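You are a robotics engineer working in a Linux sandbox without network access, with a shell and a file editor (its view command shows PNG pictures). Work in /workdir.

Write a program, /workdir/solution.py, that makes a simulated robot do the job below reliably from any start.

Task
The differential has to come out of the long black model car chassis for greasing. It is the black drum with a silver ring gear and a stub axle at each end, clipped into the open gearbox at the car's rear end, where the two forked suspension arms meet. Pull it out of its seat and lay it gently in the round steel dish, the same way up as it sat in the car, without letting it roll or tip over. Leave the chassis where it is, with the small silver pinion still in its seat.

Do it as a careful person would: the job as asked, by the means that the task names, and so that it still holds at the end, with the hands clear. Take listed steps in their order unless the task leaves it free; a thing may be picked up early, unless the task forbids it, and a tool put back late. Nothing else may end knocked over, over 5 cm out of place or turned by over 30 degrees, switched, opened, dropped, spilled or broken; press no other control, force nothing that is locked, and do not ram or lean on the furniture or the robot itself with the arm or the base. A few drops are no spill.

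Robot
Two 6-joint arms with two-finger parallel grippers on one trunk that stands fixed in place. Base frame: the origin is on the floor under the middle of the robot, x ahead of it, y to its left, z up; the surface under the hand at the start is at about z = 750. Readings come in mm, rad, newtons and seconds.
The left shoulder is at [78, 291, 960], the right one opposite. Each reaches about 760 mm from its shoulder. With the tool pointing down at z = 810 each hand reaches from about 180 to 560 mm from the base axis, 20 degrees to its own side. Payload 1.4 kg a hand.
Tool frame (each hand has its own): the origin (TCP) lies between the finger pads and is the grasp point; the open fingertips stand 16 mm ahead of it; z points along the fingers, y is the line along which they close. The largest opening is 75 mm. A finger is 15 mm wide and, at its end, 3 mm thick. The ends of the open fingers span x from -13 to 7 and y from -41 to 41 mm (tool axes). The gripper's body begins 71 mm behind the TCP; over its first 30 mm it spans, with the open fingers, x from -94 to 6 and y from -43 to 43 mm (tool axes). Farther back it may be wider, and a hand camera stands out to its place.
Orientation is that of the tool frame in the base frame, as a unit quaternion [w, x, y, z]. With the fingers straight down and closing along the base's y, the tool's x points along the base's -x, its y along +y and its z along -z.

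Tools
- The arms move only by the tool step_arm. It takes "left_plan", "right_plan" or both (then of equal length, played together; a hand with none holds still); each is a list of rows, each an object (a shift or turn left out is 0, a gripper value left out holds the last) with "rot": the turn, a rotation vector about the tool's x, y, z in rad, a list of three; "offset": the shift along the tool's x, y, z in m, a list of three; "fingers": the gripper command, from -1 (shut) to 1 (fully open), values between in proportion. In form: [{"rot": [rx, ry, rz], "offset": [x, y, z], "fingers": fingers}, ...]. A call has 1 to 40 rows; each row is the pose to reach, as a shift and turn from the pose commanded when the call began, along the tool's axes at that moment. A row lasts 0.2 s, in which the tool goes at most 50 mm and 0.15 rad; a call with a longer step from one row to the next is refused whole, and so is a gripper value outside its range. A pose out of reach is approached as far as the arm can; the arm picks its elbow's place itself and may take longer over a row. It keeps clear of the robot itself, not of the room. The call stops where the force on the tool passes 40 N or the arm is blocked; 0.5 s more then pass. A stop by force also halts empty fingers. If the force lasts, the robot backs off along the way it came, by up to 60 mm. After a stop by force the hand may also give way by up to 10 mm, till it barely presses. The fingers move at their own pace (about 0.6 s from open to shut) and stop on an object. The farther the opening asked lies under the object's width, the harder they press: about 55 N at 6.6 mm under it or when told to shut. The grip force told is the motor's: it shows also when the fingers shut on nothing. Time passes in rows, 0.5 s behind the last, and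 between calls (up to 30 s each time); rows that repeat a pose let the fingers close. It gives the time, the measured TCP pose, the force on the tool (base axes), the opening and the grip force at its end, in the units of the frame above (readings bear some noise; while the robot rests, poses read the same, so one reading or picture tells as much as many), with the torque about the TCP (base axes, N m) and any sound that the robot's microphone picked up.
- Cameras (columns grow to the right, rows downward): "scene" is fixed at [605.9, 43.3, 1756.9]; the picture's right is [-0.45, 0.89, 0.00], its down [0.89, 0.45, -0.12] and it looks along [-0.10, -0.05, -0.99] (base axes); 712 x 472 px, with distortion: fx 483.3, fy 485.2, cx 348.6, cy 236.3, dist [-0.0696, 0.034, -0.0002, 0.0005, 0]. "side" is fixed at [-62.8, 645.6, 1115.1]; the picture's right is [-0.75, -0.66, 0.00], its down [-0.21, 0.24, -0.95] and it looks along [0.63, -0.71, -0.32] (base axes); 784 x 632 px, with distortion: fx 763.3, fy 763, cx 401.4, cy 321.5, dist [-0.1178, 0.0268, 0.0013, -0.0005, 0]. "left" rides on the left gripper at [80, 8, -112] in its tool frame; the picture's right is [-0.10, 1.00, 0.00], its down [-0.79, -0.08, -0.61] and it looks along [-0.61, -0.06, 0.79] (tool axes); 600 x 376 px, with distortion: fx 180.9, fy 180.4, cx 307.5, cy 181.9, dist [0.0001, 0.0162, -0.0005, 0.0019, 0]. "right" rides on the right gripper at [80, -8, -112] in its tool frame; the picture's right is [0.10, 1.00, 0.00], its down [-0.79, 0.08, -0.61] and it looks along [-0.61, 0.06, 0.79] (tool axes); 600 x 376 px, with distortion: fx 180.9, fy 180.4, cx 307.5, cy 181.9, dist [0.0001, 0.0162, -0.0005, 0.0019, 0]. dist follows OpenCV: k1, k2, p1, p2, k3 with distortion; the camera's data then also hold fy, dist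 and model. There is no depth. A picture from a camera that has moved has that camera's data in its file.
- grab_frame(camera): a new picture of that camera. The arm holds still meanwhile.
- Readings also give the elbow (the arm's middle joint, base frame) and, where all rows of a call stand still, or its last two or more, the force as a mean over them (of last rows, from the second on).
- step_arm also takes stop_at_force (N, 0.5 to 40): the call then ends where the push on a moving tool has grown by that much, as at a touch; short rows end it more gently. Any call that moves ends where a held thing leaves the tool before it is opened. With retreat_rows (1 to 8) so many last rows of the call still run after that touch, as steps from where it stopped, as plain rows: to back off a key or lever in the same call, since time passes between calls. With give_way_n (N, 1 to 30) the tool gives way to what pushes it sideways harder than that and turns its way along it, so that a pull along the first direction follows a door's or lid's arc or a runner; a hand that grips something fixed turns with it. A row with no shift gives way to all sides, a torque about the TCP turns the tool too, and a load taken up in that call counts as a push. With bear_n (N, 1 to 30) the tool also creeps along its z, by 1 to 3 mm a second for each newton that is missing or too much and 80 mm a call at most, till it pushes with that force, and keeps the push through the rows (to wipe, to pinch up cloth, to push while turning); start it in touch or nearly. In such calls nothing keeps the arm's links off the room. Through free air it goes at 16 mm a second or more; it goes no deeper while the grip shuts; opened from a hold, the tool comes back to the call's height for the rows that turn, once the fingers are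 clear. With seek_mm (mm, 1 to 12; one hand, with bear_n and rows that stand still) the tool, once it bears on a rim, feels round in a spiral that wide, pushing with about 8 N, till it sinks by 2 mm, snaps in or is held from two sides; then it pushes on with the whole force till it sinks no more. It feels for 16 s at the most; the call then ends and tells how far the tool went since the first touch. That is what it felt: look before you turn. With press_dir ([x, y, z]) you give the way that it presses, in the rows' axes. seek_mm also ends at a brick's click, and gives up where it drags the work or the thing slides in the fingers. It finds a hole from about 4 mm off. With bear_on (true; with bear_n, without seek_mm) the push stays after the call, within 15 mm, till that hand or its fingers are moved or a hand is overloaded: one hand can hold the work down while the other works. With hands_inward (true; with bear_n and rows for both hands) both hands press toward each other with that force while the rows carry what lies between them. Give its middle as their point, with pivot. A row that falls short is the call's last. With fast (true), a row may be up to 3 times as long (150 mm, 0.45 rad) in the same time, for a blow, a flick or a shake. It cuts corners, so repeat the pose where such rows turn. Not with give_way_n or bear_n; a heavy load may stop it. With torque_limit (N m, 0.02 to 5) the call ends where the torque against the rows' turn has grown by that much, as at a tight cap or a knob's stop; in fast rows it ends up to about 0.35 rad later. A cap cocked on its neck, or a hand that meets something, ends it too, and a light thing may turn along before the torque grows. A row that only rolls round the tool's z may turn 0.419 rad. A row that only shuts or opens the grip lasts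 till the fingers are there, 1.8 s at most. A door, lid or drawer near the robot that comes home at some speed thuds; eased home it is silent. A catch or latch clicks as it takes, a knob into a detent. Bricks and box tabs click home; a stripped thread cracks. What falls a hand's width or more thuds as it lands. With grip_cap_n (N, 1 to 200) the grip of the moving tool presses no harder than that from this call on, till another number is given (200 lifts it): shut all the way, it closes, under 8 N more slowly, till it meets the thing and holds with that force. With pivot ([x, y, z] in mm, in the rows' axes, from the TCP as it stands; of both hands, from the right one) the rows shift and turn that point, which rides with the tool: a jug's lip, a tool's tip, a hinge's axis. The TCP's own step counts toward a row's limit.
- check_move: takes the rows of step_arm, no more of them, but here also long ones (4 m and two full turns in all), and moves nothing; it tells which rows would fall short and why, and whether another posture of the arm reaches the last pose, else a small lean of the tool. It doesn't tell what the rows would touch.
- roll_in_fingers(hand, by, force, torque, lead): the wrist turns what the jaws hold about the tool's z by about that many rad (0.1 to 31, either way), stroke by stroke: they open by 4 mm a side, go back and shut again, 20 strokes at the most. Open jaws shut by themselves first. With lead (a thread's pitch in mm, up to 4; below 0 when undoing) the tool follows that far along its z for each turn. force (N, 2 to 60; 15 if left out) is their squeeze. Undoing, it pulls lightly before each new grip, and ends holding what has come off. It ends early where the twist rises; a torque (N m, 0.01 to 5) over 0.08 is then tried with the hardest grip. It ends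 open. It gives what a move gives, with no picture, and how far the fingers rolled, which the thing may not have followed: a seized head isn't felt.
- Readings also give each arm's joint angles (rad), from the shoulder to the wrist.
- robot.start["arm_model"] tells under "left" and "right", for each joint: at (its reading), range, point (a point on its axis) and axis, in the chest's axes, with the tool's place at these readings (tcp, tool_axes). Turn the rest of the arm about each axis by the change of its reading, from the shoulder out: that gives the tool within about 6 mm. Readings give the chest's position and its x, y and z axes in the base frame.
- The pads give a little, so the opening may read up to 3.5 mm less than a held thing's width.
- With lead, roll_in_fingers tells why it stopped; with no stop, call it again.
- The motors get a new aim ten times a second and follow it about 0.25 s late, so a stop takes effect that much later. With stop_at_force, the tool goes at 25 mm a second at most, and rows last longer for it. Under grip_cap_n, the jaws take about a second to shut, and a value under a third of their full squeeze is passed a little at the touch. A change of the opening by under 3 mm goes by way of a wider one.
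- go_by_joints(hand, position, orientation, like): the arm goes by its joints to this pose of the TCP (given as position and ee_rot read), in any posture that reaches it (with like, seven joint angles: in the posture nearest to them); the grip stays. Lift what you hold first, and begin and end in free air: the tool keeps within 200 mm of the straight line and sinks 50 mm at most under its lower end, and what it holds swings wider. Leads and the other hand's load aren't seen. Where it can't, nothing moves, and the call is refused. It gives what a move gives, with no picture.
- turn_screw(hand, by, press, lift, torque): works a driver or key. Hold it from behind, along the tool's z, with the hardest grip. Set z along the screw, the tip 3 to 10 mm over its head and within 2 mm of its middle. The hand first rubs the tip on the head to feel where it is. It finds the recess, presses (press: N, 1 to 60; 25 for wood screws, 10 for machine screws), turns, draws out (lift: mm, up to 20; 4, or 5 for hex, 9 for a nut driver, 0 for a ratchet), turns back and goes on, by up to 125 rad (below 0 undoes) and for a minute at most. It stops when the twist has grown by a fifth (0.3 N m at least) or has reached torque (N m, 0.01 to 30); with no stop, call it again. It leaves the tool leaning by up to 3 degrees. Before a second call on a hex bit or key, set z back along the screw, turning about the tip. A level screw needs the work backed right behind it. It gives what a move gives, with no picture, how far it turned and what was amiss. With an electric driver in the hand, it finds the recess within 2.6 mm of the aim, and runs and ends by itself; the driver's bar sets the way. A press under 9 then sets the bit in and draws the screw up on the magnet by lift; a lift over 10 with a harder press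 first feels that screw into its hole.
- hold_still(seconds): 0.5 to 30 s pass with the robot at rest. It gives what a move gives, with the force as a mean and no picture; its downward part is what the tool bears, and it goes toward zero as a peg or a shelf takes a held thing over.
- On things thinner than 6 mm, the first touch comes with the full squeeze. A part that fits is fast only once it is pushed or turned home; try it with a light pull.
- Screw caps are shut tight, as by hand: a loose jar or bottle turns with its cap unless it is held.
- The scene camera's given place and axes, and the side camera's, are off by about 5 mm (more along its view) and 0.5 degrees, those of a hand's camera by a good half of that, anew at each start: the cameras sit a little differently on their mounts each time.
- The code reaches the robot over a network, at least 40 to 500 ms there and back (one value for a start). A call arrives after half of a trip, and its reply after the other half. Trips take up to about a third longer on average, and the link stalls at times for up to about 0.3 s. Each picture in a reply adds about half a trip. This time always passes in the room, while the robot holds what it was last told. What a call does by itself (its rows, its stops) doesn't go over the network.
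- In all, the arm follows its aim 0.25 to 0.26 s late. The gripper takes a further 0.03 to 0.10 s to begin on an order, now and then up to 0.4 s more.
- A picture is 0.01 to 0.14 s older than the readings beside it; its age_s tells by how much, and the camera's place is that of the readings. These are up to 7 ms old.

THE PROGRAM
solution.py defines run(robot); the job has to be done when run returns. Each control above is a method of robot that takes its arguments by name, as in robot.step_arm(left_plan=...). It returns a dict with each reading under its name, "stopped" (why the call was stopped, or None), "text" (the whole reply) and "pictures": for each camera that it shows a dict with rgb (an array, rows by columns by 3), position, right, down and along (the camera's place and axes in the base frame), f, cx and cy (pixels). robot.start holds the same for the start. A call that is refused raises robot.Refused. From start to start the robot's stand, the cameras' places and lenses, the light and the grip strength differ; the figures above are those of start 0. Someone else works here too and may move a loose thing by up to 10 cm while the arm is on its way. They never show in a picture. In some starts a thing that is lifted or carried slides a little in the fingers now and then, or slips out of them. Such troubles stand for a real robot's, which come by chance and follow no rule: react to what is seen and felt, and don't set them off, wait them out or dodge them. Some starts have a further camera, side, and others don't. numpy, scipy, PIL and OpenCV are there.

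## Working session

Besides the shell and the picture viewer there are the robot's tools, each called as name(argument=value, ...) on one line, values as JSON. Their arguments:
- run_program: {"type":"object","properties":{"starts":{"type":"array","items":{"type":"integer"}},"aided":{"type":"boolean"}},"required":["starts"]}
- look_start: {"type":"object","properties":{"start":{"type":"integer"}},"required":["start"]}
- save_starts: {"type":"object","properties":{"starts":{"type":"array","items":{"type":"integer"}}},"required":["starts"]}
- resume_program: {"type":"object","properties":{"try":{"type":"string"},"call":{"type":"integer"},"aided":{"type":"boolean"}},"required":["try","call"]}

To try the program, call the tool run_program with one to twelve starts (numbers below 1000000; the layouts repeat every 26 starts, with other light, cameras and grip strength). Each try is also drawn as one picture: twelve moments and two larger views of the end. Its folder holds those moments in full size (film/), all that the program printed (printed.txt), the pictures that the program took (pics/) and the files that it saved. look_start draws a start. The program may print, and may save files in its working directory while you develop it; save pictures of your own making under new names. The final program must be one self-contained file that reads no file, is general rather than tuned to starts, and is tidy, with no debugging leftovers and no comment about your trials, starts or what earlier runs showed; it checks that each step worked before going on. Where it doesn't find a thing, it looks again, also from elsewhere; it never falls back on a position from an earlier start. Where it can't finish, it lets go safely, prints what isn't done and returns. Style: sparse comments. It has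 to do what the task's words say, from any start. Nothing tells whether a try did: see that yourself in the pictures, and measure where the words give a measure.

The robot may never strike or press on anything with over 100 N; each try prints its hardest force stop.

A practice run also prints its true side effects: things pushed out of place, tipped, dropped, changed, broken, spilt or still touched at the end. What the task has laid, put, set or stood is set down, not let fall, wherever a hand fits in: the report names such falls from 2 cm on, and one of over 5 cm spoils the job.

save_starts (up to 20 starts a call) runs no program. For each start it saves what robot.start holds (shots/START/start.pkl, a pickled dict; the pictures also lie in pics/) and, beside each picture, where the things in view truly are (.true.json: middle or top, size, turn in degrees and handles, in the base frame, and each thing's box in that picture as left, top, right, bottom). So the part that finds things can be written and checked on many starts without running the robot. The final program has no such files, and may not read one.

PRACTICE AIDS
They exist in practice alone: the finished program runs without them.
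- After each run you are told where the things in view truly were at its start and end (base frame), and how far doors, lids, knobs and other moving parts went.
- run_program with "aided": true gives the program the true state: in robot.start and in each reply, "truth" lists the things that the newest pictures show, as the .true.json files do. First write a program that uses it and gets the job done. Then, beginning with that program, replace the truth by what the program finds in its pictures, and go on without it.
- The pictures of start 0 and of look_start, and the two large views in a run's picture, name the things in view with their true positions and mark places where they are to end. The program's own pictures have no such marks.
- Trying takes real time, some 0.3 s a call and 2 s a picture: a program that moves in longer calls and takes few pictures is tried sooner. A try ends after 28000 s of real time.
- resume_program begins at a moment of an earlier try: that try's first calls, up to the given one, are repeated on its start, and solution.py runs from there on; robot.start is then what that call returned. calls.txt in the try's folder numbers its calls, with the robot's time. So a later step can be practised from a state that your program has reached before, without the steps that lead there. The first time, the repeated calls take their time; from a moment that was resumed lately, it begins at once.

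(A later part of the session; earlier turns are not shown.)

```bash
cd /workdir/dev; cat p3_job.py
```

```text
PARK = {'left': shift(290, 330, 880) @ turn('z', 70) @ DOWN, 'right': shift(270, -200, 880) @ turn('z', -60) @ DOWN}
# Tool poses in the frame of the differential: the left hand grips the axle's ends, the right one
# presses its shut fingers on the block behind the gearbox.
GRIP = turn('y', -20) @ DOWN @ shift(-1, 0, -9)
HOLD = shift(-35, -2, 5) @ turn('z', 31) @ turn('y', -58) @ turn('z', -88) @ DOWN @ shift(0, 0, -FINGERTIP)
WAIT = shift(-35, -90, 35) @ HOLD
GRIP_GAP = 69
# Where a loose differential can be taken across its axle: place along it, opening, merit.
CROSS_GRIPS = [(6, 47, 3), (24, 26, 2), (-6, 34, 1), (-24, 24, 0)]
DISH_LEANS, TABLE_LEANS = (4, 36), (-20, 36)  # how far the hand may lean back as it puts the differential down
# In the dish it lies on its ring gear and the far stub axle, so it is put down partly tilted.
LAY = shift(0, 3, 0) @ turn('x', 9)
# Lying so, it rolls like a cone: by about this many degrees for each that its axle swings.
ROLL_PER_YAW = -3


class Job:
    """Each step gives the next one, or None when the job is done."""

    def __init__(self, robot):
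        self.robot = robot
        self.left, self.right = Arm(robot, 'left'), Arm(robot, 'right')
        self.troubles = self.misses = 0
        self.held = None  # the left tool in the differential's frame, while that is carried
        self.loose = None  # the differential's last known frame, once it has been pulled at
        self.roll_known = True

    def do(self):
        self.get_ready()
        step = self.pull_out
        for _ in range(40):
            try:
                step = step()
            except (Trouble, self.robot.Refused) as trouble:
                self.troubles += 1
                if self.troubles > 8:
                    raise
                print(f'Trying again, as {trouble}.')
                note('TROUBLE', trouble, truth=1)  # DBG
                step = self.recover
            if step is None:
                return
        raise Trouble('the differential does not come to lie upright')

    def recover(self):
        self.draw_back()
        if self.held is None:
            return self.pull_out if self.loose is None else self.find_loose
        self.carry(self.clearing, self.best_lay(TABLE_LEANS))
        self.find_dish()
        return self.put_down()

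    def get_ready(self):
        for arm in (self.left, self.right):
            arm.move(PARK[arm.side], gap=OPEN)
            for offset in ((40, 0, 0), (0, -40, -20), (0, 40, -20)):
                if arm.calibrate():
                    break
                arm.move(shift(*offset) @ PARK[arm.side])
        self.park()

    def park(self):
        for arm in (self.left, self.right):
            if apart(arm.aim, PARK[arm.side]) > 1:
                arm.move(PARK[arm.side])

    def fixed_view(self, camera='scene'):
        return View(self.robot.grab_frame(camera=camera)['pictures'][camera])

    def views(self):
        for camera in ('scene', 'side'):
            if camera in self.robot.start['pictures']:
                yield self.fixed_view(camera)
        back = self.left.aim
        for y in (260, 100):
            self.left.move(shift(330, y, 900) @ turn('y', -5) @ DOWN, 15)
            view = self.left.look()
            self.left.move(back, 15)
            yield view

    def survey(self, search, name):
        for view in self.views():
            found = search(view)
            if found is not None:
                note('found', name, SCORE, fmt(found))  # DBG
                return found
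        raise Trouble(f'no camera finds the {name}')

    def as_seen(self, frame):
        """A frame from the fixed cameras, roughly as the left hand sees it."""
        return pose(self.skew[:3, :3] @ frame[:3, :3], frame[:3, 3] + self.skew[:3, 3])

    def find_dish(self):
        middle = shift(430, 150, RIM_HEIGHT)
        self.dish = self.survey(lambda view: search_dish(view, middle, 330), 'dish')

    def home_in(self, see, frame, target, stages):
        """Brings the left hand down on a target in stages, each until it is seen to be over it."""
        left, stalled = self.left, 0
        for height, slack in stages:
            for _ in range(8):
                goal, before = frame @ shift(0, 0, height) @ target(), left.pose[2, 3]
                left.steer(goal, 15 if height > 20 else 4)
                lack = left.pose[2, 3] - goal[2, 3]
                stalled = stalled + lack if lack > max(0.6 * (before - goal[2, 3]), 0) else 0
                if stalled > 14:
                    raise Trouble('something is in the way of the left hand')
                frame = see(frame)
                off = (inv(frame) @ left.pose @ inv(target()))[:3, 3]
                if norm(off[:2] * [0.7, 1]) < slack and off[2] - height < 2 + height / 3:
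                    break
            else:
                raise Trouble('the left hand does not settle on its place')
        return frame

    def pull_out(self):
        left, right = self.left, self.right
        if self.loose is None:
            self.before = self.fixed_view()
        self.find_dish()
        self.clearing = self.survey(search_clearing, 'room on the table')
        self.chassis = rough = self.survey(search_chassis, 'chassis')
        higher = 12 * (self.troubles % 3)

        right.move(rough @ shift(-10, -20, 90 + higher) @ HOLD, gap=0)
        block = right.find_chassis(rough)
        for height in (55, 25):
            right.steer(block @ shift(0, -5, height) @ HOLD)
            block = right.see_chassis(block)
        right.steer(block @ WAIT, 25)

        left.move(rough @ shift(0, 0, 77 + higher) @ GRIP, gap=GRIP_GAP)
        seat = left.find_chassis(rough)
        self.skew = pose(seat[:3, :3] @ rough[:3, :3].T, seat[:3, 3] - rough[:3, 3])
        self.carry_height = seat[2, 3] + 35
        seat = self.home_in(left.see_chassis, seat, lambda: GRIP, ((47, 6), (26, 2.5), (17, 1.5), (8, 2), (0, 1.8)))
        left.clasp(ALONG_AXLE)
        seat = left.see_chassis(seat)
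        held = inv(seat) @ left.pose
        note('GRIP', left.gap, fmt(held @ inv(GRIP)))  # DBG

        if self.chassis_moved(10, 4):
            raise Trouble('the chassis has been moved')
        block, touch = self.hold_chassis(block)
        self.loose = seat
        seat = self.unclip(seat, held)
        self.held = held
        right.move(touch, 2)
        right.steer(block @ shift(-10, -10, 10) @ HOLD, 5)
        right.move(block @ WAIT)
        for _ in range(2):
            left.steer(seat @ shift(0, 0, 35) @ held, 6)
            seat = left.see_chassis(seat)
        self.carry_height = seat[2, 3] + 35
        right.move(PARK['right'])
        left.steer(seat @ shift(-105, 0, 35) @ held, 9)  # the shortest way off the car
        return self.put_down()

    def chassis_moved(self, distance, angle):
        was, now = self.chassis, search_chassis(self.fixed_view())
        note('again', SCORE['car'], fmt(inv(was) @ now) if now is not None else None)  # DBG
        if now is None:
            return False
        return apart(was, now) > distance or abs(yaw_of(inv(was) @ now)) > angle

    def hold_chassis(self, block):
        """Presses the chassis down with the right hand; gives its frame, and the aim of the first touch."""
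        right = self.right
        for place in ((-15, -20, 16), (0, 0, 8)):
            right.steer(block @ shift(*place) @ HOLD)
            block = right.see_chassis(block)
        right.steer(block @ shift(0, 0, -5) @ HOLD, 3)
        touch = right.aim
        right.play([touch @ right.flex([0, 0, -force]) for force in (1, 2, 3, 4, 5, 6, 6)])
        off = (inv(block) @ right.pose @ inv(HOLD))[:3, 3]
        note('PRESS', off.round(1))  # DBG
        if norm(off[:2]) > 12 or off[2] < -18:
            raise Trouble('the right hand has missed the block')
        return block, touch

    def unclip(self, seat, held):
        left = self.left
        gripped, low = left.aim, left.pose[2, 3]
        try:
            for _ in range(12):
                left.rise(4, 2)
                note('pull', round(left.pose[2, 3] - low, 1))  # DBG
                if left.pose[2, 3] > low + 5:
                    break
            else:
                raise Trouble('the differential does not come out')
            left.steer(seat @ shift(0, 0, 20) @ held, 4)
            seat = left.see_chassis(seat)
            if not left.holds() or (inv(seat) @ left.pose @ inv(held))[2, 3] < 8:
                raise Trouble('the differential has not come out')
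        except Trouble:
            if left.holds():
                left.move(gripped, 2)
            raise
        return seat

    def see_dish(self, guess):
        """The dish's frame; also follows the differential, should it slide in the fingers."""
        left = self.left
        if not left.holds():
            raise Trouble('the differential has slipped out')
        view = left.look()
        carried = left.pose @ inv(self.held)
        seen, score = fit_differential(view, carried, (2, 1, 2, 1, 1))
        if score > 0.3:
            slide, ray = seen[:3, 3] - carried[:3, 3], unit(carried[:3, 3] - view.T[:3, 3])
            self.held = inv(shift(*(slide - ray * (slide @ ray))) @ carried) @ left.pose
        view.hide(apply(inv(left.mount) @ inv(self.held), list(product((-8, 8), (-31, 31), (-8, 8)))))
        return left.see_dish(view, guess)

    def best_lay(self, leans):
        """The pose nearest to upright in which the hand can put the differential down."""
        for rise, roll in product((0, -10, 10, -20, 20, -35, 35), sorted(range(-180, 180, 3), key=abs)):
            lay = LAY @ turn('x', rise) @ turn('y', roll)
            x, y, z = np.degrees(np.arcsin(np.clip((lay @ self.held)[2, :3], -1, 1)))
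            if leans[0] < -x < leans[1] and abs(y) < 12 and z < 0:
                return lay
        raise Trouble('the differential sits askew in the fingers')

    def put_down(self):
        """The step that fits the present grip: into the dish only if it ends upright there."""
        sure = self.roll_known and self.left.widths == ALONG_AXLE
        return self.lay_down if sure and abs(roll_of(self.best_lay(DISH_LEANS))) < 7 else self.set_aside

    def carry(self, place, lay):
        """Carries the differential over a place; gives that place's frame, turned so that the arm reaches."""
        left = self.left
        for yaw in (0, -30, 30, 180, 150, 210, -60, 60, 120, 240):
            frame = self.as_seen(place) @ turn('z', yaw)
            target = frame @ lay @ self.held
            if abs(yaw_of(target)) < 105 and left.reaches(shift(0, 0, 42) @ target, shift(-12, 0, -20) @ target):
                note('yaw', yaw, roll_of(lay))  # DBG
                near = apart(frame, left.pose @ inv(self.held)) < 40
                height = frame[2, 3] + 16 if near else self.carry_height
                self.lift(height)
                left.steer(shift(0, 0, height - frame[2, 3]) @ target, 9)
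                return frame
        raise Trouble('the place to put the differential is out of reach')

    def lift(self, height):
        for _ in range(2):
            lack = height - (self.left.pose @ inv(self.held))[2, 3]
            if lack > 3:
                self.left.rise(lack, 6)

    def let_go(self):
        """Opens the fingers and draws them away, on the side that the differential does not tip to."""
        left = self.left
        self.loose, self.held = left.pose @ inv(self.held), None
        left.grip(min(left.gap + 16, OPEN))
        left.move(shift(*(-3 * self.loose[:3, 1] + (0, 0, 14))) @ left.aim, 3)
        left.rise(40)

    def see_laid(self, view):
        seen, score = fit_differential(view, self.loose @ turn('x', 8), (8, 8, 5, 25, 2))
        if score < 0.3:
            raise Trouble('the differential is not where it was laid')
        self.came_to_rest(seen)

    def lay_down(self):
        left, lay = self.left, self.best_lay(DISH_LEANS)
        dish = self.see_dish(self.carry(self.dish, lay))
        dish = self.home_in(self.see_dish, dish, lambda: lay @ self.held, ((28, 6), (14, 3), (6, 3)))
        left.touch_down((dish @ lay @ self.held)[2, 3])
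        dish = self.see_dish(dish)
        laid = inv(dish) @ left.pose @ inv(self.held)
        note('laid', fmt(laid), truth=1)  # DBG
        if norm(laid[:2, 3]) > 16 or laid[2, 3] > 8:
            raise Trouble("the differential has not come down on the dish's floor")
        self.let_go()

        view = left.look()
        dish = left.see_dish(view, dish)
        self.see_laid(view)
        inside = (inv(dish) @ self.loose)[:3, 3]
        if norm(inside[:2]) > 25 or inside[2] > 8 or abs(roll_of(self.loose)) > 36:
            raise Trouble('the differential has rolled away')
        left.rise(30)
        self.park()
        return self.check_chassis

    def came_to_rest(self, frame):
        """Reckons how far the differential has rolled since it was let go."""
        rolled = ROLL_PER_YAW * wrap(yaw_of(frame) - yaw_of(self.loose))
        self.loose = frame @ turn('y', roll_of(self.loose) + rolled)
        note('rest', fmt(frame), 'rolled', rolled, roll_of(self.loose), truth=1)  # DBG

    def follow(self, frame, view=None, slack=4):
        seen, score = fit_differential(view or self.left.look(), frame, (slack, slack, slack, 4, 0.7))
        if score < 0.05:
            raise Trouble('the left camera has lost the differential')
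        self.loose = seen @ turn('y', roll_of(self.loose))
        return seen

    def find_loose(self):
        """Looks for the differential where the scene has changed since the start."""
        left = self.left
        self.robot.hold_still(seconds=2)
        view, last = self.fixed_view(), np.r_[self.loose[:2, 3] - self.skew[:2, 3], LYING_HEIGHT + 5]
        places = search_changes(self.before, view, shift(*last))
        note('changes', np.round(places).tolist(), SCORE['heat'], truth=1)  # DBG
        self.find_dish()
        best = (None, 0.12)
        for yaw, place in product((0, -50), places + [last]):
            guess = shift(*place + self.skew[:3, 3])
            above = guess @ turn('z', yaw) @ shift(0, 0, 80 + 10 * (self.troubles % 2)) @ DOWN
            if best[1] < 0.4 and left.reaches(above):
                left.move(above, gap=OPEN)
                found = fit_differential(left.look(), guess, (16, 16, 12, 180, 25))
                best = max(best, found, key=lambda f: f[1])
        if best[0] is not None and apart(best[0], self.as_seen(self.chassis)) > 10:
            self.came_to_rest(best[0])
            self.roll_known = False
            return self.fetch
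        if not gleams(view, self.chassis, GEAR):
            raise Trouble('the differential is not to be found')
        self.draw_back()
        return self.pull_out

    def pick_up(self, grips, gap, widths):
        """Takes the loose differential with the first of these grips that the arm reaches."""
        left, frame = self.left, unrolled(self.loose)
        for grip in grips:
            target = frame @ grip
            if abs(yaw_of(target)) < 105 and left.reaches(shift(0, 0, 50) @ target, shift(-10, 0, -12) @ target):
                break
        else:
            raise Trouble('the differential lies out of reach')
        note('plan grip', fmt(target @ DOWN))  # DBG
        left.move(shift(0, 0, 65) @ target, gap=gap)
        frame = self.follow(frame, slack=14)
        frame = self.home_in(self.follow, frame, lambda: grip, ((40, 6), (22, 3), (10, 2.5)))
        goal = shift(0, 0, -1) @ frame @ grip
        left.steer(goal, 3)
        if left.pose[2, 3] > goal[2, 3] + 7.5:
            raise Trouble('something is in the way of the left hand')
        left.steer(goal, 3)
        try:  # DBG
            left.clasp(widths)
        finally: note('PICK', left.gap, fmt(inv(frame) @ left.pose @ inv(grip)), truth=1)  # DBG
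        self.held, self.misses = turn('y', -roll_of(self.loose)) @ grip, 0
        return self.put_down()

    def fetch(self):
        """Takes the differential across its axle, at the place with the most room around it."""
        frame, plumb = unrolled(self.loose), turn('x', -rise_of(self.loose))
        obstacles = apply(inv(frame) @ self.as_seen(self.chassis), OBSTACLES)

        def room(place):
            y, gap, merit = place
            fingers = list(product((-gap / 2 - 3, gap / 2 + 3), (-6, 0, 6), (-6, 2, 10, 18)))
            return min(norm(apply(shift(0, y, 0) @ plumb, fingers)[:, None] - obstacles, axis=2).min(), 14) + merit

        y, gap, _ = sorted(CROSS_GRIPS, key=room, reverse=True)[self.misses % len(CROSS_GRIPS)]
        note('fetch', y, [round(room(p)) for p in CROSS_GRIPS])  # DBG
        self.misses += 1
        sides = sorted((90, -90), key=lambda side: abs(wrap(yaw_of(frame) + side)))
        grips = [shift(0, y, 0) @ plumb @ turn('z', side) @ turn('y', -lean) @ DOWN @ shift(3, 0, -10)
                 for lean in (0, 14, -14) for side in sides]
        return self.pick_up(grips, gap, ACROSS_AXLE)

    def put_on_table(self):
        left, lay = self.left, self.best_lay(TABLE_LEANS)
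        target = self.carry(self.clearing, lay) @ lay @ self.held
        for _ in range(2):
            left.steer(shift(0, 0, 14) @ target, 6)
        left.touch_down(target[2, 3])
        note('aside', fmt(inv(target) @ left.pose), truth=1)  # DBG
        self.let_go()

    def set_aside(self):
        """Puts the differential on the bare table, as far toward upright as the wrist turns, and reads its roll."""
        self.put_on_table()
        left, sights = self.left, []
        above = shift(*self.loose[:3, 3]) @ turn('z', wrap(yaw_of(self.loose), 180)) @ shift(0, 0, 44)
        left.move(above @ DOWN, gap=OPEN)
        self.see_laid(left.look())
        for lean in (-15, -5, 6, 16, 25, 34):
            left.move(above @ shift(6 - lean, 0, 0) @ turn('y', -lean) @ DOWN, 20)
            view = left.look()
            sights.append(slot_light(view, self.follow(self.loose, view, 6)))
        roll, seen = fit_roll(sights, roll_of(self.loose))
        if seen or not self.roll_known:
            self.loose, self.roll_known = unrolled(self.loose) @ turn('y', roll), seen
        note('ROLL', roll, seen, truth=1)  # DBG
        note('sights', [(round(a), round(100 * np.nan_to_num(l, nan=-1))) for a, l in sights])  # DBG
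        return self.regrip

    def regrip(self):
        """Takes the axle's ends with the wrist leaning so that it has room to turn the differential upright."""
        flip = 180 * (abs(wrap(yaw_of(self.loose))) > 90)
        best = 20 - roll_of(self.loose) * (-1 if flip else 1)
        leans = sorted(range(-16, 33, 6), key=lambda lean: abs(lean - best))
        grips = [turn('z', flip) @ turn('y', -lean) @ DOWN @ shift(0, 0, -10) for lean in leans]
        return self.pick_up(grips, OPEN - 2, ALONG_AXLE)

    def draw_back(self):
        """Brings the hands clear after trouble."""
        left, right = self.left, self.right
        if apart(right.aim, PARK['right']) > 50:
            right.move(shift(-10, -15, 25) @ right.aim, 5)
            right.move(shift(-25, -75, 15) @ right.aim)
            right.move(PARK['right'])
        if self.held is not None:
            if left.holds():
                return self.lift(self.carry_height)
            self.loose, self.held = left.pose @ inv(self.held), None
        left.grip(max(left.gap, min(left.widths[1] + 6, GRIP_GAP)))
        left.rise(np.clip(PARK['left'][2, 3] - left.aim[2, 3], 0, 60), 8)
        self.park()

    def check_chassis(self):
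        view = self.fixed_view()
        seat = search_chassis(view)
        note('end', seat is not None and (apart(seat, self.chassis), gleams(view, seat, PINION), gleams(view, seat, GEAR), gleams(self.before, self.chassis, GEAR)), truth=1)  # DBG
        if seat is None or apart(seat, self.chassis) > 30:
            print('Not done: the chassis is not seen where it was.')
        elif not gleams(view, seat, PINION):
            print('Not done: the pinion is not seen in its seat.')
        else:
            print('The differential lies in the dish.')

    def give_up(self):
        """Puts down what is held and brings the hands clear."""
        with suppress(Trouble, self.robot.Refused):
            self.draw_back()
            if self.held is not None:
                self.put_on_table()
                self.park()


def run(robot):
    job = Job(robot)
    try:
        job.do()
    except (Trouble, robot.Refused) as trouble:
        print(f'Not done: the differential is not laid in the dish, as {trouble}.')
        job.give_up()
```

```bash
cd /workdir/dev; cat p1_vision.py; cat dbg.py; cat n.sh
```

```text
def pose(rot=None, at=(0, 0, 0)):
    T = np.eye(4)
    T[:3, 3] = at
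    if rot is not None:
        T[:3, :3] = rot
    return T


def shift(x, y, z):
    return pose(at=(x, y, z))


def turn(axis, degrees):
    return pose(Rotation.from_euler(axis, degrees, degrees=True).as_matrix())


def apply(T, points):
    return np.asarray(points, float) @ T[:3, :3].T + T[:3, 3]


def twist(x):
    return pose(Rotation.from_rotvec(x[:3]).as_matrix(), x[3:6])


def untwist(T):
    return np.r_[Rotation.from_matrix(T[:3, :3]).as_rotvec(), T[:3, 3]]


def apart(A, B):
    return norm(A[:3, 3] - B[:3, 3])


def unit(v):
    return v / (norm(v, axis=-1, keepdims=True) + 1e-9)


def wrap(degrees, period=360):
    return (degrees + period / 2) % period - period / 2


def level(axle, at):
    """The frame with its y along an axle and its x level."""
    x = unit(np.cross(axle, (0, 0, 1)))
    return pose(np.c_[x, axle, np.cross(x, axle)], at)


def unrolled(T):
    return level(T[:3, 1], T[:3, 3])


def roll_of(T):
    x, _, z = unrolled(T)[:3, :3].T @ T[:3, 2]
    return np.degrees(np.arctan2(x, z))


def yaw_of(T):
    return np.degrees(np.arctan2(-T[0, 1], T[1, 1]))


def rise_of(T):
    return np.degrees(np.arcsin(T[2, 1]))


class View:
    """A picture with its camera's pose T."""

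    def __init__(self, picture):
        self.lens = picture
        axes = np.array([picture['right'], picture['down'], picture['along']], float).T
        self.T = pose(Rotation.from_matrix(axes).as_matrix(), picture['position'])
        self.grey = cv2.GaussianBlur(picture['rgb'].astype(np.float32).mean(2), (0, 0), 0.6)
        self.white = np.percentile(self.grey, 70)
        self.hidden = np.zeros(self.grey.shape, bool)

    def hide(self, points):
        """Ignores the part of the picture that the hull of these points (camera frame) covers."""
        mask = np.zeros(self.grey.shape, np.uint8)
        cv2.fillConvexPoly(mask, cv2.convexHull(np.round(self.pixels(points)).astype(np.int32)), 1)
        self.hidden |= cv2.dilate(mask, np.ones((5, 5))) > 0

    def pixels(self, points):
        c = self.lens
        depth = np.maximum(points[..., 2], 1)
        x, y = np.clip(points[..., 0] / depth, -2, 2), np.clip(points[..., 1] / depth, -2, 2)
        k1, k2, p1, p2, k3 = c['dist']
        r = x * x + y * y
        gain = 1 + k1 * r + k2 * r ** 2 + k3 * r ** 3
        return np.stack([c['f'] * (x * gain + 2 * p1 * x * y + p2 * (r + 2 * x * x)) + c['cx'],
                         c['fy'] * (y * gain + p1 * (r + 2 * y * y) + 2 * p2 * x * y) + c['cy']], -1)

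    def read(self, uv):
        return map_coordinates(np.where(self.hidden, np.nan, self.grey), [uv[..., 1], uv[..., 0]], order=1, cval=np.nan)

    def plan(self, frame, xs, ys):
        """The picture laid onto the xy plane of a frame; NaN where it shows nothing."""
        X, Y = np.meshgrid(xs, ys)
        return self.read(self.pixels(apply(inv(self.T) @ frame, np.dstack([X, Y, 0 * X])))) / self.white


def edge_points(segments, spacing=2.5):
    """Rows of point, direction and rod radius along segments (start, end, rod radius)."""
    rows = []
    for s in np.asarray(segments, float):
        length = norm(s[3:6] - s[:3])
        trim = min(1.5, length / 3)
        way = (s[3:6] - s[:3]) / length
        for d in np.linspace(trim, length - trim, max(2, int((length - 2 * trim) / spacing) + 1)):
            rows.append(np.r_[s[:3] + d * way, way, s[6]])
    return np.array(rows)


def outline(view, T, model):
    """Pixels and outward normals of a model's edges; T is the model in the camera."""
    points, ways = apply(T, model[:, :3]), model[:, 3:6] @ T[:3, :3].T
    along = unit(view.pixels(points + ways) - view.pixels(points))
    return view.pixels(points + unit(np.cross(ways, points)) * model[:, 6:]), along[:, ::-1] * [1, -1]


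def profiles(view, uv, normals, reach):
    steps = np.arange(-reach - 2, reach + 2.01, 0.5)
    values = view.read(uv[:, None] + normals[:, None] * steps[None, :, None])
    return steps[4:-4], np.nan_to_num(values), ~np.isnan(values).any(1)


def dark_edges(view, uv, normals, reach, contrast=0.55):
    """The steps from a dark thing to the bright table that lie nearest to an outline."""
    steps, values, ok = profiles(view, uv, normals, reach)
    inside, outside = values[:, :-8], values[:, 8:]
    valid = (inside < contrast * outside) & (outside > 0.3 * view.white)
    score = valid * (values[:, 5:-3] - values[:, 3:-5]) * np.exp(-0.5 * (steps / reach) ** 2)
    best, rows = score.argmax(1), np.arange(len(uv))
    ok &= (score[rows, best] > 0.05 * view.white) & (best > 0) & (best < len(steps) - 1)
    rise = np.maximum(np.diff(values[rows[:, None], best[:, None] + np.arange(9)]), 0) ** 2
    fine = rise @ (np.arange(8) - 3.5) / 2 / (rise.sum(1) + 1e-9)
    return uv + normals * (steps[best] + fine)[:, None], ok


def finger_edges(view, uv, normals, reach):
    return dark_edges(view, uv, normals, reach, 0.7)


def fit(view, guess, model, find, reaches, spread):
    """Robust fit of a model's pose in the camera; also gives which edge points agree."""
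    x = np.zeros(7)  # turn, shift and the picture's edge bias
    prior = np.diag(1 / np.r_[spread, 0.3] ** 2)
    for reach in reaches:
        uv, normals = outline(view, guess @ twist(x), model)
        found, ok = find(view, uv, normals, reach)

        def misfit(x):
            return ((outline(view, guess @ twist(x), model)[0] - found) * normals).sum(1) + x[6]

        r = misfit(x)
        J = np.stack([(misfit(x + e) - r) / e.sum() for e in np.diag([1e-4] * 3 + [1e-2] * 4)], 1)
        dx = np.zeros(7)
        for scale in (0.6, 0.3, 0.2, 0.2):
            w = 2 * ok / (1 + ((r + J @ dx) / (scale * reach)) ** 2) ** 2
            dx = -np.linalg.solve(J.T @ (J * w[:, None]) + prior, J.T @ (w * r) + prior @ x)
        x = x + dx
    return guess @ twist(x), ok & (np.abs(misfit(x)) < 0.8)


def best_fit(view, guesses, *how):
    return max((fit(view, guess, *how) for guess in guesses), key=lambda f: f[1].sum())


def snap(view, guess, model, span=30):
    """The likeliest poses of a dark model, from a search over turns, distances and picture shifts."""
    level = np.log(np.clip(view.grey / view.white, 0.15, 0.7))
    slopes = np.gradient(cv2.GaussianBlur(level, (0, 0), 2))
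    gy, gx = [np.pad(g * ~view.hidden, 4 * span)[::2, ::2].copy() for g in slopes]
    size, found = 2 * span + 1, []
    for angles in product(range(-8, 9, 4), range(-8, 9, 4), range(-9, 10, 3)):
        for scale in 1.07 ** np.arange(-3, 4):
            T = guess @ twist(np.r_[np.radians(angles), 0, 0, 0])
            T[:3, 3] *= scale
            uv, normals = outline(view, T, model)
            cells = np.round(uv / 2).astype(int) + span
            keep = np.unique(cells[:, 0] // 2 * 4096 + cells[:, 1] // 2, return_index=True)[1]
            keep = keep[((cells[keep] >= 0) & (cells[keep] <= np.subtract(gx.shape[::-1], size))).all(1)]
            score = np.zeros((size, size), np.float32)
            for (u, v), (nu, nv) in zip(cells[keep].tolist(), normals[keep].tolist()):
                score += nu * gx[v:v + size, u:u + size] + nv * gy[v:v + size, u:u + size]
            _, top, _, at = cv2.minMaxLoc(score / np.sqrt(len(keep) + 1))
            found.append((top, shift(*(2 * np.subtract(at, span) * T[2, 3] / view.lens['f']), 0) @ T))
    return [T for _, T in sorted(found, key=lambda f: -f[0])[:16]]


def search_chassis(view):
    """The seat's frame from the chassis's silhouette anywhere on the table, or None."""
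    cell, half = 4, 80
    xs, ys = np.arange(-50, 1250, cell), np.arange(-700, 700, cell)
    dark = np.clip((0.55 - view.plan(shift(0, 0, TABLE + 10), xs, ys)) / 0.3, 0, 1)
    dark = np.nan_to_num(dark, nan=0.5).astype(np.float32)
    best = (0.45, None)
    for yaw in range(-60, 61, 3):
        frame = turn('z', yaw) @ shift(-190, 0, 0)
        shape = np.zeros((2 * half + 1,) * 2, np.uint8)
        for corners, value in ((SILHOUETTE, 1), (WINDOW, 0)):
            corners = apply(frame, np.c_[corners, np.zeros(len(corners))])[:, :2] / cell + half
            cv2.fillPoly(shape, [np.round(corners).astype(np.int32)], value)
        inner = shape - cv2.erode(shape, np.ones((9, 9)))
        outer = cv2.dilate(shape, np.ones((9, 9))) - shape
        kernel = (inner / inner.sum() - outer / outer.sum()).astype(np.float32)
        _, score, _, (i, j) = cv2.minMaxLoc(cv2.filter2D(dark, -1, kernel))
        if score > best[0]:
            best = score, shift(xs[i], ys[j], SEAT_HEIGHT) @ frame
    SCORE['car'] = best[0]  # DBG
    return best[1]


def gleams(view, seat, place):
    """Whether something silver shows at this place of the black chassis."""
    return (view.plan(seat @ shift(*place, 0), np.arange(-6, 7), np.arange(-6, 7)) > 0.3).any()


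def search_dish(view, frame, span, heights=(0,)):
    """The rough frame of the dish's rim, within span of a level frame's origin, or None."""
    cell, margin = 2, 30
    xs = np.arange(-span - margin * cell, span + margin * cell, cell)
    spots = np.add.outer(1j * np.arange(-margin, margin + 1), np.arange(-margin, margin + 1)) * cell

    def circles(radius, height):
        plan = view.plan(frame @ shift(0, 0, height), xs, xs)
        gy, gx = np.nan_to_num(np.gradient(cv2.GaussianBlur(np.log(np.maximum(plan, 0.25)), (0, 0), 0.7), cell))
        # Edge directions as doubled angles, so that either sign of contrast counts.
        field = (gx + 1j * gy) ** 2 / (gx ** 2 + gy ** 2 + 0.01 ** 2)
        ring = np.exp(-0.5 * ((np.abs(spots) - radius) / 1.3) ** 2)
        ring = ring / ring.sum() * np.exp(2j * np.angle(spots))
        return cv2.filter2D(field.real, -1, ring.real) + cv2.filter2D(field.imag, -1, ring.imag)

    scores = np.array([0.6 * circles(RIM_RADIUS, h) + 0.4 * circles(FLOOR_RADIUS, h - DISH_DEPTH) for h in heights])
    scores = scores[:, margin:-margin, margin:-margin]
    k, j, i = np.unravel_index(scores.argmax(), scores.shape)
    SCORE['dish'] = scores.max()  # DBG
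    return frame @ shift(xs[i + margin], xs[j + margin], heights[k]) if scores.max() > 0.33 else None


def dish_outline(eye):
    """Edge points of the rim, and of the foot as far as it shows from this place."""
    a = np.radians(np.arange(0, 360, 3))
    rim, foot = [np.c_[r * np.cos(a), r * np.sin(a), z + 0 * a, np.sin(a), -np.cos(a), 0 * a, 0 * a]
                 for r, z in ((RIM_RADIUS, 0), (FOOT_RADIUS, -FOOT_DEPTH))]
    crossing = foot[:, :2] + (eye[:2] - foot[:, :2]) * FOOT_DEPTH / (eye[2] + FOOT_DEPTH)
    return np.vstack([rim, foot[norm(crossing, axis=1) > RIM_RADIUS + 1]])


def crispness(view, uv, normals, reach):
    """How clearly a sharp step of either sign lies at each half pixel along the normals."""
    across = uv[:, None] + normals[:, None] * np.arange(-reach, reach + 0.1, 0.5)[None, :, None]
    along = (normals[:, ::-1] * [1, -1])[:, None]
    values = np.mean([view.read(across + d * along) for d in (-2, -0.7, 0.7, 2)], 0)
    slope = np.nan_to_num(np.gradient(np.log(np.maximum(values / view.white, 0.12)), 0.5, axis=1))
    return slope ** 2 / (slope ** 2 + 4 * gaussian_filter1d(np.abs(slope), 6) ** 2 + 0.008 ** 2)


def fit_dish(view, guess, reach=30):
    """The rim's frame near a guess, and the share of its visible outline that lies on sharp edges."""
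    near, spread = inv(view.T) @ guess, np.array([0.025, 0.025, 0, 6, 6, 6])
    model = dish_outline(inv(near)[:3, 3])
    random = np.random.default_rng(0)
    swarm, x = random.normal(size=(20000, 6)), np.zeros(6)
    for jitter, blur in ((0.25, 3), (0.12, 2), (0.06, 1), (0.03, 0.5), (0, 0.5)):
        uv, normals = outline(view, near @ twist(x * spread), model)
        moves = [((outline(view, near @ twist((x + e / 10) * spread), model)[0] - uv) * normals).sum(1) * 10
                 for e in np.eye(6)]
        table = gaussian_filter1d(crispness(view, uv, normals, reach), blur)
        cells = np.clip(np.round(2 * ((swarm - x) @ moves + reach)).astype(int), 0, 4 * reach)
        score = table[np.arange(len(uv)), cells].sum(1) / 120
        order = np.argsort(0.002 * (swarm ** 2).sum(1) - score)
        x = swarm[order[0]]
        swarm = np.repeat(swarm[order[:200]], 40, 0) + jitter * random.normal(size=(8000, 6))
    return guess @ twist(x * spread), score[order[0]] * 120 / max(np.isfinite(view.read(uv)).sum(), 80)


def search_clearing(view):
    """A frame on the bare table, in easy reach of the left hand and clear of everything, or None."""
    xs, ys = np.arange(230, 620, 2), np.arange(-50, 500, 2)
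    plan = np.maximum(view.plan(shift(0, 0, TABLE), xs, ys), 0.01)
    slope = np.hypot(*np.gradient(cv2.GaussianBlur(np.log(plan), (0, 0), 1)))
    room = 2 * cv2.distanceTransform(np.pad((slope < 0.03) & (plan > 0.4), 1).astype(np.uint8), cv2.DIST_L2, 5)[1:-1, 1:-1]
    score = np.minimum(room, 75) - 0.2 * np.hypot(2 * (xs - 420), ys[:, None] - 230)
    j, i = np.unravel_index(score.argmax(), score.shape)
    SCORE['room'] = room[j, i]  # DBG
    return shift(xs[i], ys[j], LYING_HEIGHT) if room[j, i] > 45 else None


def search_changes(before, view, frame, span=220):
    """Points near a level frame's origin at which two pictures of one camera differ most."""
    xs = np.arange(-span, span, 2)
    old, new = [np.log(np.maximum(v.plan(frame, xs, xs), 0.12)) for v in (before, view)]
    change = np.maximum(new - cv2.dilate(old, np.ones((3, 3))), cv2.erode(old, np.ones((3, 3))) - new)
    heat = cv2.GaussianBlur(np.clip(np.nan_to_num(change) - 0.3, 0, 1), (0, 0), 7)
    heat *= np.exp(-np.add.outer(xs ** 2, xs ** 2) / span ** 2)
    rows, columns = np.nonzero((heat == cv2.dilate(heat, np.ones((25, 25)))) & (heat > 0.01))
    SCORE['heat'] = np.sort(heat[rows, columns])[::-1].round(3).tolist()  # DBG
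    order = np.argsort(-heat[rows, columns])[:3]
    return [apply(frame, (xs[i], xs[j], 0)) for j, i in zip(rows[order], columns[order])]


def differential_marks(slant, distance=170, count=160):
    """The differential's edges, seen with its gear end slanting toward the eye.

    Each row holds a place (along, across), the way to the brighter side, the length that it
    stands for, and the shades on the darker and the brighter side.
    """
    picture, zoom = np.full((400, 800), GROUND, np.uint8), 10
    a = np.linspace(0, 2 * np.pi, 48)
    for *ends, radius, shade in sorted(PARTS, key=lambda part: -abs(sum(part[:2]) / 2 - distance * np.sin(slant))):
        rings = np.vstack([np.c_[radius * np.cos(a), y + 0 * a, radius * np.sin(a)] for y in ends])
        x, y, z = apply(turn('x', np.degrees(slant)), rings).T
        corners = np.c_[y, x] * zoom / (1 - z[:, None] / distance) + (400, 200)
        cv2.fillConvexPoly(picture, cv2.convexHull(np.round(corners).astype(np.int32)), shade)
    smooth = cv2.GaussianBlur(100 * picture, (0, 0), 3)
    v, u = np.nonzero(cv2.Canny(smooth, 30, 60, L2gradient=True))
    chosen = np.argsort(np.arctan2(v - 200, u - 400))[np.linspace(0, len(u) - 1, count).astype(int)]
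    length, v, u = len(u) / count / zoom, v[chosen], u[chosen]
    ways = unit(np.stack(np.gradient(smooth.astype(float))[::-1], -1)[v, u])
    shades = [picture[v + np.int32(s * ways[:, 1]), u + np.int32(s * ways[:, 0])] for s in (-5, 5)]
    return np.c_[(u - 400) / zoom, (v - 200) / zoom, ways, np.full(count, length), shades[0], shades[1]]


MARKS = np.array([differential_marks(s) for s in np.radians(np.arange(-60, 61, 2))])


def likeness(view, middles, axles, reach):
    """How well the picture shows a differential at each of these places (camera frame)."""
    rays = unit(middles)
    across = unit(np.cross(axles, rays))
    axes = np.stack([np.cross(rays, across), across], 1)
    slants = np.degrees(np.arcsin(np.clip(-(axles * rays).sum(1), -1, 1)))
    marks = MARKS[np.clip(np.round(slants / 2).astype(int) + 30, 0, 60)]
    low, high = [view.read(view.pixels(middles[:, None] + (marks[..., :2] + s * marks[..., 2:4]) @ axes)) / view.white
                 for s in (-reach, reach)]
    dark, silver = marks[..., 5] == DARK, marks[..., 6] == SILVER
    step = np.tanh(2.5 * (high - low) / (high + low + 0.05))
    step = np.where(dark, np.where(silver, 2 * (step - 0.5), step - 0.15), np.maximum(step, 0) - 0.15)
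    step -= dark * np.clip(low / 0.3 - 1, 0, 1) + silver * np.clip(2 - high / 0.15, 0, 1)
    return np.nansum(marks[..., 4] * step, 1) / 150


def fit_differential(view, guess, spread):
    """The unrolled frame of a differential near a guess, and its likeness; spread is in x, y, z, yaw and rise."""
    start, spread = np.r_[guess[:3, 3], yaw_of(guess), rise_of(guess)], np.array(spread)
    random, camera = np.random.default_rng(0), inv(view.T)
    swarm = random.normal(size=(int(2000 + 10 * spread[0] * spread[3]), 5)) * spread
    for reach, jitter in ((2.5, 2), (2.2, 1.4), (1.8, 1), (1.5, 0.7), (1.2, 0.4), (1.2, 0.25), (1.2, 0)):
        swarm[:, 2] = np.clip(swarm[:, 2], -2.5 * spread[2], 2.5 * spread[2])
        middles, (yaw, rise) = swarm[:, :3] + start[:3], np.radians(swarm[:, 3:] + start[3:]).T
        axles = np.c_[-np.sin(yaw) * np.cos(rise), np.cos(yaw) * np.cos(rise), np.sin(rise)]
        score = likeness(view, apply(camera, middles), axles @ view.T[:3, :3], reach)
        order = np.argsort(0.004 * ((swarm / spread) ** 2).sum(1) - score)
        swarm = np.repeat(swarm[order[:150]], 20, 0) + random.normal(size=(3000, 5)) * jitter * (1, 1, 1, 2.5, 2.5)
    return level(unit(axles[order[:20]].mean(0)), middles[order[:20]].mean(0)), score[order[0]]


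def slot_light(view, frame):
    """The camera's angle round the axle, and how much of the table shows through the stub's slot."""
    near = inv(view.T) @ frame
    across = unit(np.cross(near[:3, 1], near[:3, 3]))
    slot, stub, table = [view.read(view.pixels(np.array([near[:3, 3] + y * near[:3, 1] + x * across for y, x in places])))
                         for places in ([(26.5, 0), (27.5, 0), (28.5, 0)], [(20.5, 0), (21.5, 0)], [(28, -7), (28, 7), (33, 0)])]
    x, _, z = inv(near)[:3, 3]
    return np.degrees(np.arctan2(x, z)), (slot.mean() - stub.mean()) / np.maximum(np.median(table) - stub.mean(), 5)


def fit_roll(sights, guess):
    """The likeliest roll, and whether the slot showed; of two rolls a half turn apart, the one nearer the guess."""
    angles, lights = np.transpose(sights)
    rolls = guess + np.arange(-150, 151)
    expected = np.clip(1 - np.abs(wrap(angles - rolls[:, None] - SLOT_ANGLE, 180)) / 15, 0, 0.8)
    misfit = np.nansum((np.clip(lights, 0, 1) - expected) ** 2, 1)
    odds = np.exp((misfit.min() - misfit) / 0.05 - 0.5 * ((rolls - guess) / 45) ** 2)
    return wrap(rolls[gaussian_filter1d(odds, 15).argmax()]), (lights > 0.35).any()


import pickle, builtins, sys
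LOG = []
_out = open('notes.txt', 'w')
DROPS = globals().get('DROPS', [])
def fmt(T): return np.round(untwist(T) * ([57.3] * 3 + [1] * 3), 1).tolist()
def true_diff(truth):
    g = [t for t in truth if t['name'] == 'crown gear']
    if not g: return None
    g = g[0]; y = -unit(np.array(g['axis'])); z = np.subtract(g['handles'][0], g['pivot']); z = unit(z - y * (z @ y))
    return pose(np.c_[np.cross(y, z), y, z], g['pivot'])
def note(*a, truth=0, **k):
    r = [e for e in LOG if e['kind'] in ('step_arm', 'hold_still')]
    t = [e for e in LOG if 'truth' in e.get('reply', {})]
    D = true_diff(t[-1]['reply']['truth']) if truth and t else None
    extra = '' if D is None else 'TRUE %s yaw %d rise %d roll %d' % (D[:3, 3].astype(int), yaw_of(D), np.degrees(np.arcsin(D[2, 1])), roll_of(D))
    a = tuple(str(x) if isinstance(x, Exception) else x for x in a)
    print(r[-1]['reply']['clock'] if r else 0, *[round(float(x), 2) if isinstance(x, (float, np.floating)) else x for x in a], extra, file=_out, flush=True)
    LOG.append(dict(kind='note', a=a, **k))
class Spy:
    def __init__(s, r): s.r = r; s.start = r.start; s.Refused = r.Refused; s.gap = 75; s.drops = [DROPS[int(r.start['left_position'][0] * 10 + r.start['right_position'][0] * 10) % len(DROPS)]] if DROPS else []; LOG.append(dict(kind='start', reply=r.start))
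    def __getattr__(s, n):
        def f(**k):
            drop = n == 'step_arm' and s.drops and len(k.get('left_plan', [])) > 11 and abs(s.gap - 61) < 2
            if drop and s.drops[0] > 1: s.drops[0] -= 1; drop = False
            if drop:
                rows = k['left_plan']; i = int(s.drops.pop(0) * len(rows)); note('DROP at', i, 'of', len(rows))
                k['left_plan'] = rows[:i] + [dict(x, fingers=0.85) for x in rows[i:i + 2]]
            r = getattr(s.r, n)(**k); LOG.append(dict(kind=n, args=k, reply=r))
            if n == 'step_arm':
                if drop: r['stopped'] = 'forced drop'
                s.gap = r['left_finger_gap']
                odd = [l for l in r['text'].split('\n') if 'heard' in l or 'short' in l or 'reach' in l]
                if odd or r['stopped']: note('!!', odd, r['stopped'])
            return r
        return f
_run = run
def run(robot):
    try: _run(Spy(robot))
    finally:
        for e in LOG:
            if e['kind'] == 'step_arm': e['reply'] = dict(e['reply'], pictures={})
        pickle.dump(LOG, open('log.pkl', 'wb'))
_fit = fit_differential
def fit_differential(view, guess, spread):
    T, score = _fit(view, guess, spread)
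    note('diff', score, fmt(inv(unrolled(guess)) @ T), 'rise %d' % np.degrees(np.arcsin(T[2, 1])), T=inv(view.T) @ T, mount=None)
    return T, score
for r in "$@"; do echo "== $r"; grep -v " car \| pull \| lower \| found \| dish 0" /workdir/runs/$r/notes.txt | sed -n '/DROP\|TROUBLE/,$p' | awk -v t=${T:-0.3} '!/ diff / || $3<t' | sed 's/the commanded pose is now the measured one//' | cut -c1-170; done
```

```bash
cd /workdir; ls runs | tail -20; T=0.12 bash dev/n.sh 026_start28 | cut -c1-260 | tail -70
```

```text
020_start13
021_start12
021_start19
021_start4
022_start19
023_start21
023_start22
023_start23
024_start19
024_start22
025_start22
025_start24
025_start25
025_start26
026_start27
026_start28
026_start29
026_start30
026_start31
026_start32
== 026_start28
67.0 DROP at 3 of 13 
68.6 !! [] forced drop 
68.6 TROUBLE the left arm forced drop TRUE [434  16 796] yaw 0 rise 17 roll 0
77.7 changes [[406.0, 18.0, 769.0]] [0.34299999475479126] TRUE [434  16 796] yaw 0 rise 17 roll 0
81.3 diff 0.0 [3.1, 13.7, 154.0, -78.5, 10.1, -1.5] rise 10 
84.2 rest [11.0, 0.0, 0.1, 434.2, -4.7, 786.7] rolled 2.09 -3.58 TRUE [434  16 796] yaw 0 rise 17 roll 0
84.2 fetch -24 [3, 5, 3, 7] 
84.2 plan grip [-11.0, -11.0, -89.4, 434.2, -22.9, 791.1] 
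103.0 PICK 10.4 [-0.4, -0.2, 0.4, 1.2, 0.4, 0.8] TRUE [434  16 797] yaw 3 rise 16 roll -5
103.0 yaw 0 0.0 
105.3 !! [] stopped in row 6 (left hand): the held thing left the tool;  
105.3 TROUBLE the left arm stopped in row 6 (left hand): the held thing left the tool;  TRUE [433  17 796] yaw 6 rise 17 roll -1
117.4 changes [[405.0, 20.0, 769.0]] [0.34700000286102295] TRUE [433  17 796] yaw 6 rise 17 roll -1
123.9 diff 0.0 [-0.8, -0.1, 12.4, -51.5, 4.5, -3.3] rise 0 
126.7 !! [] stopped in row 3 (left hand): the force on the tool passed its limit at 40 N (the readings are from after the stop);  
126.7 TROUBLE the left arm stopped in row 3 (left hand): the force on the tool passed its limit at 40 N (the readings are from after the stop);  TRUE [433  17 796] yaw 6 
129.3 !! ["left hand out of reach, approached as far as the arm can: row 3 (row 3: the arm can't take that pose from this posture; short by 7.0 mm and 0.0 rad)"] stopped 
129.3 TROUBLE the left arm stopped in row 3 (left hand): the force on the tool passed its limit at 40 N (the readings are from after the stop);  TRUE [433  17 796] yaw 6 
132.3 !! [] stopped in row 3 (left hand): the force on the tool passed its limit at 40 N (the readings are from after the stop);  
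132.3 TROUBLE the left arm stopped in row 3 (left hand): the force on the tool passed its limit at 40 N (the readings are from after the stop);  TRUE [433  17 796] yaw 6 
135.8 !! [] stopped in row 6 (left hand): the force on the tool passed its limit at 40 N (the readings are from after the stop);  
135.8 TROUBLE the left arm stopped in row 6 (left hand): the force on the tool passed its limit at 40 N (the readings are from after the stop);  TRUE [433  17 796] yaw 6 
139.1 !! ["left hand out of reach, approached as far as the arm can: row 5 (row 5: the arm can't take that pose from this posture; short by 7.0 mm and 0.0 rad)"] stopped 
139.1 TROUBLE the left arm stopped in row 5 (left hand): the force on the tool passed its limit at 40 N (the readings are from after the stop);  TRUE [433  17 796] yaw 6 
142.0 !! [] stopped in row 4 (left hand): the force on the tool passed its limit at 40 N (the readings are from after the stop);  
142.0 TROUBLE the left arm stopped in row 4 (left hand): the force on the tool passed its limit at 40 N (the readings are from after the stop);  TRUE [433  17 796] yaw 6 
144.6 !! [] stopped in row 3 (left hand): the force on the tool passed its limit at 40 N (the readings are from after the stop);  
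147.4 !! [] stopped in row 3 (left hand): the force on the tool passed its limit at 40 N (the readings are from after the stop);  
```

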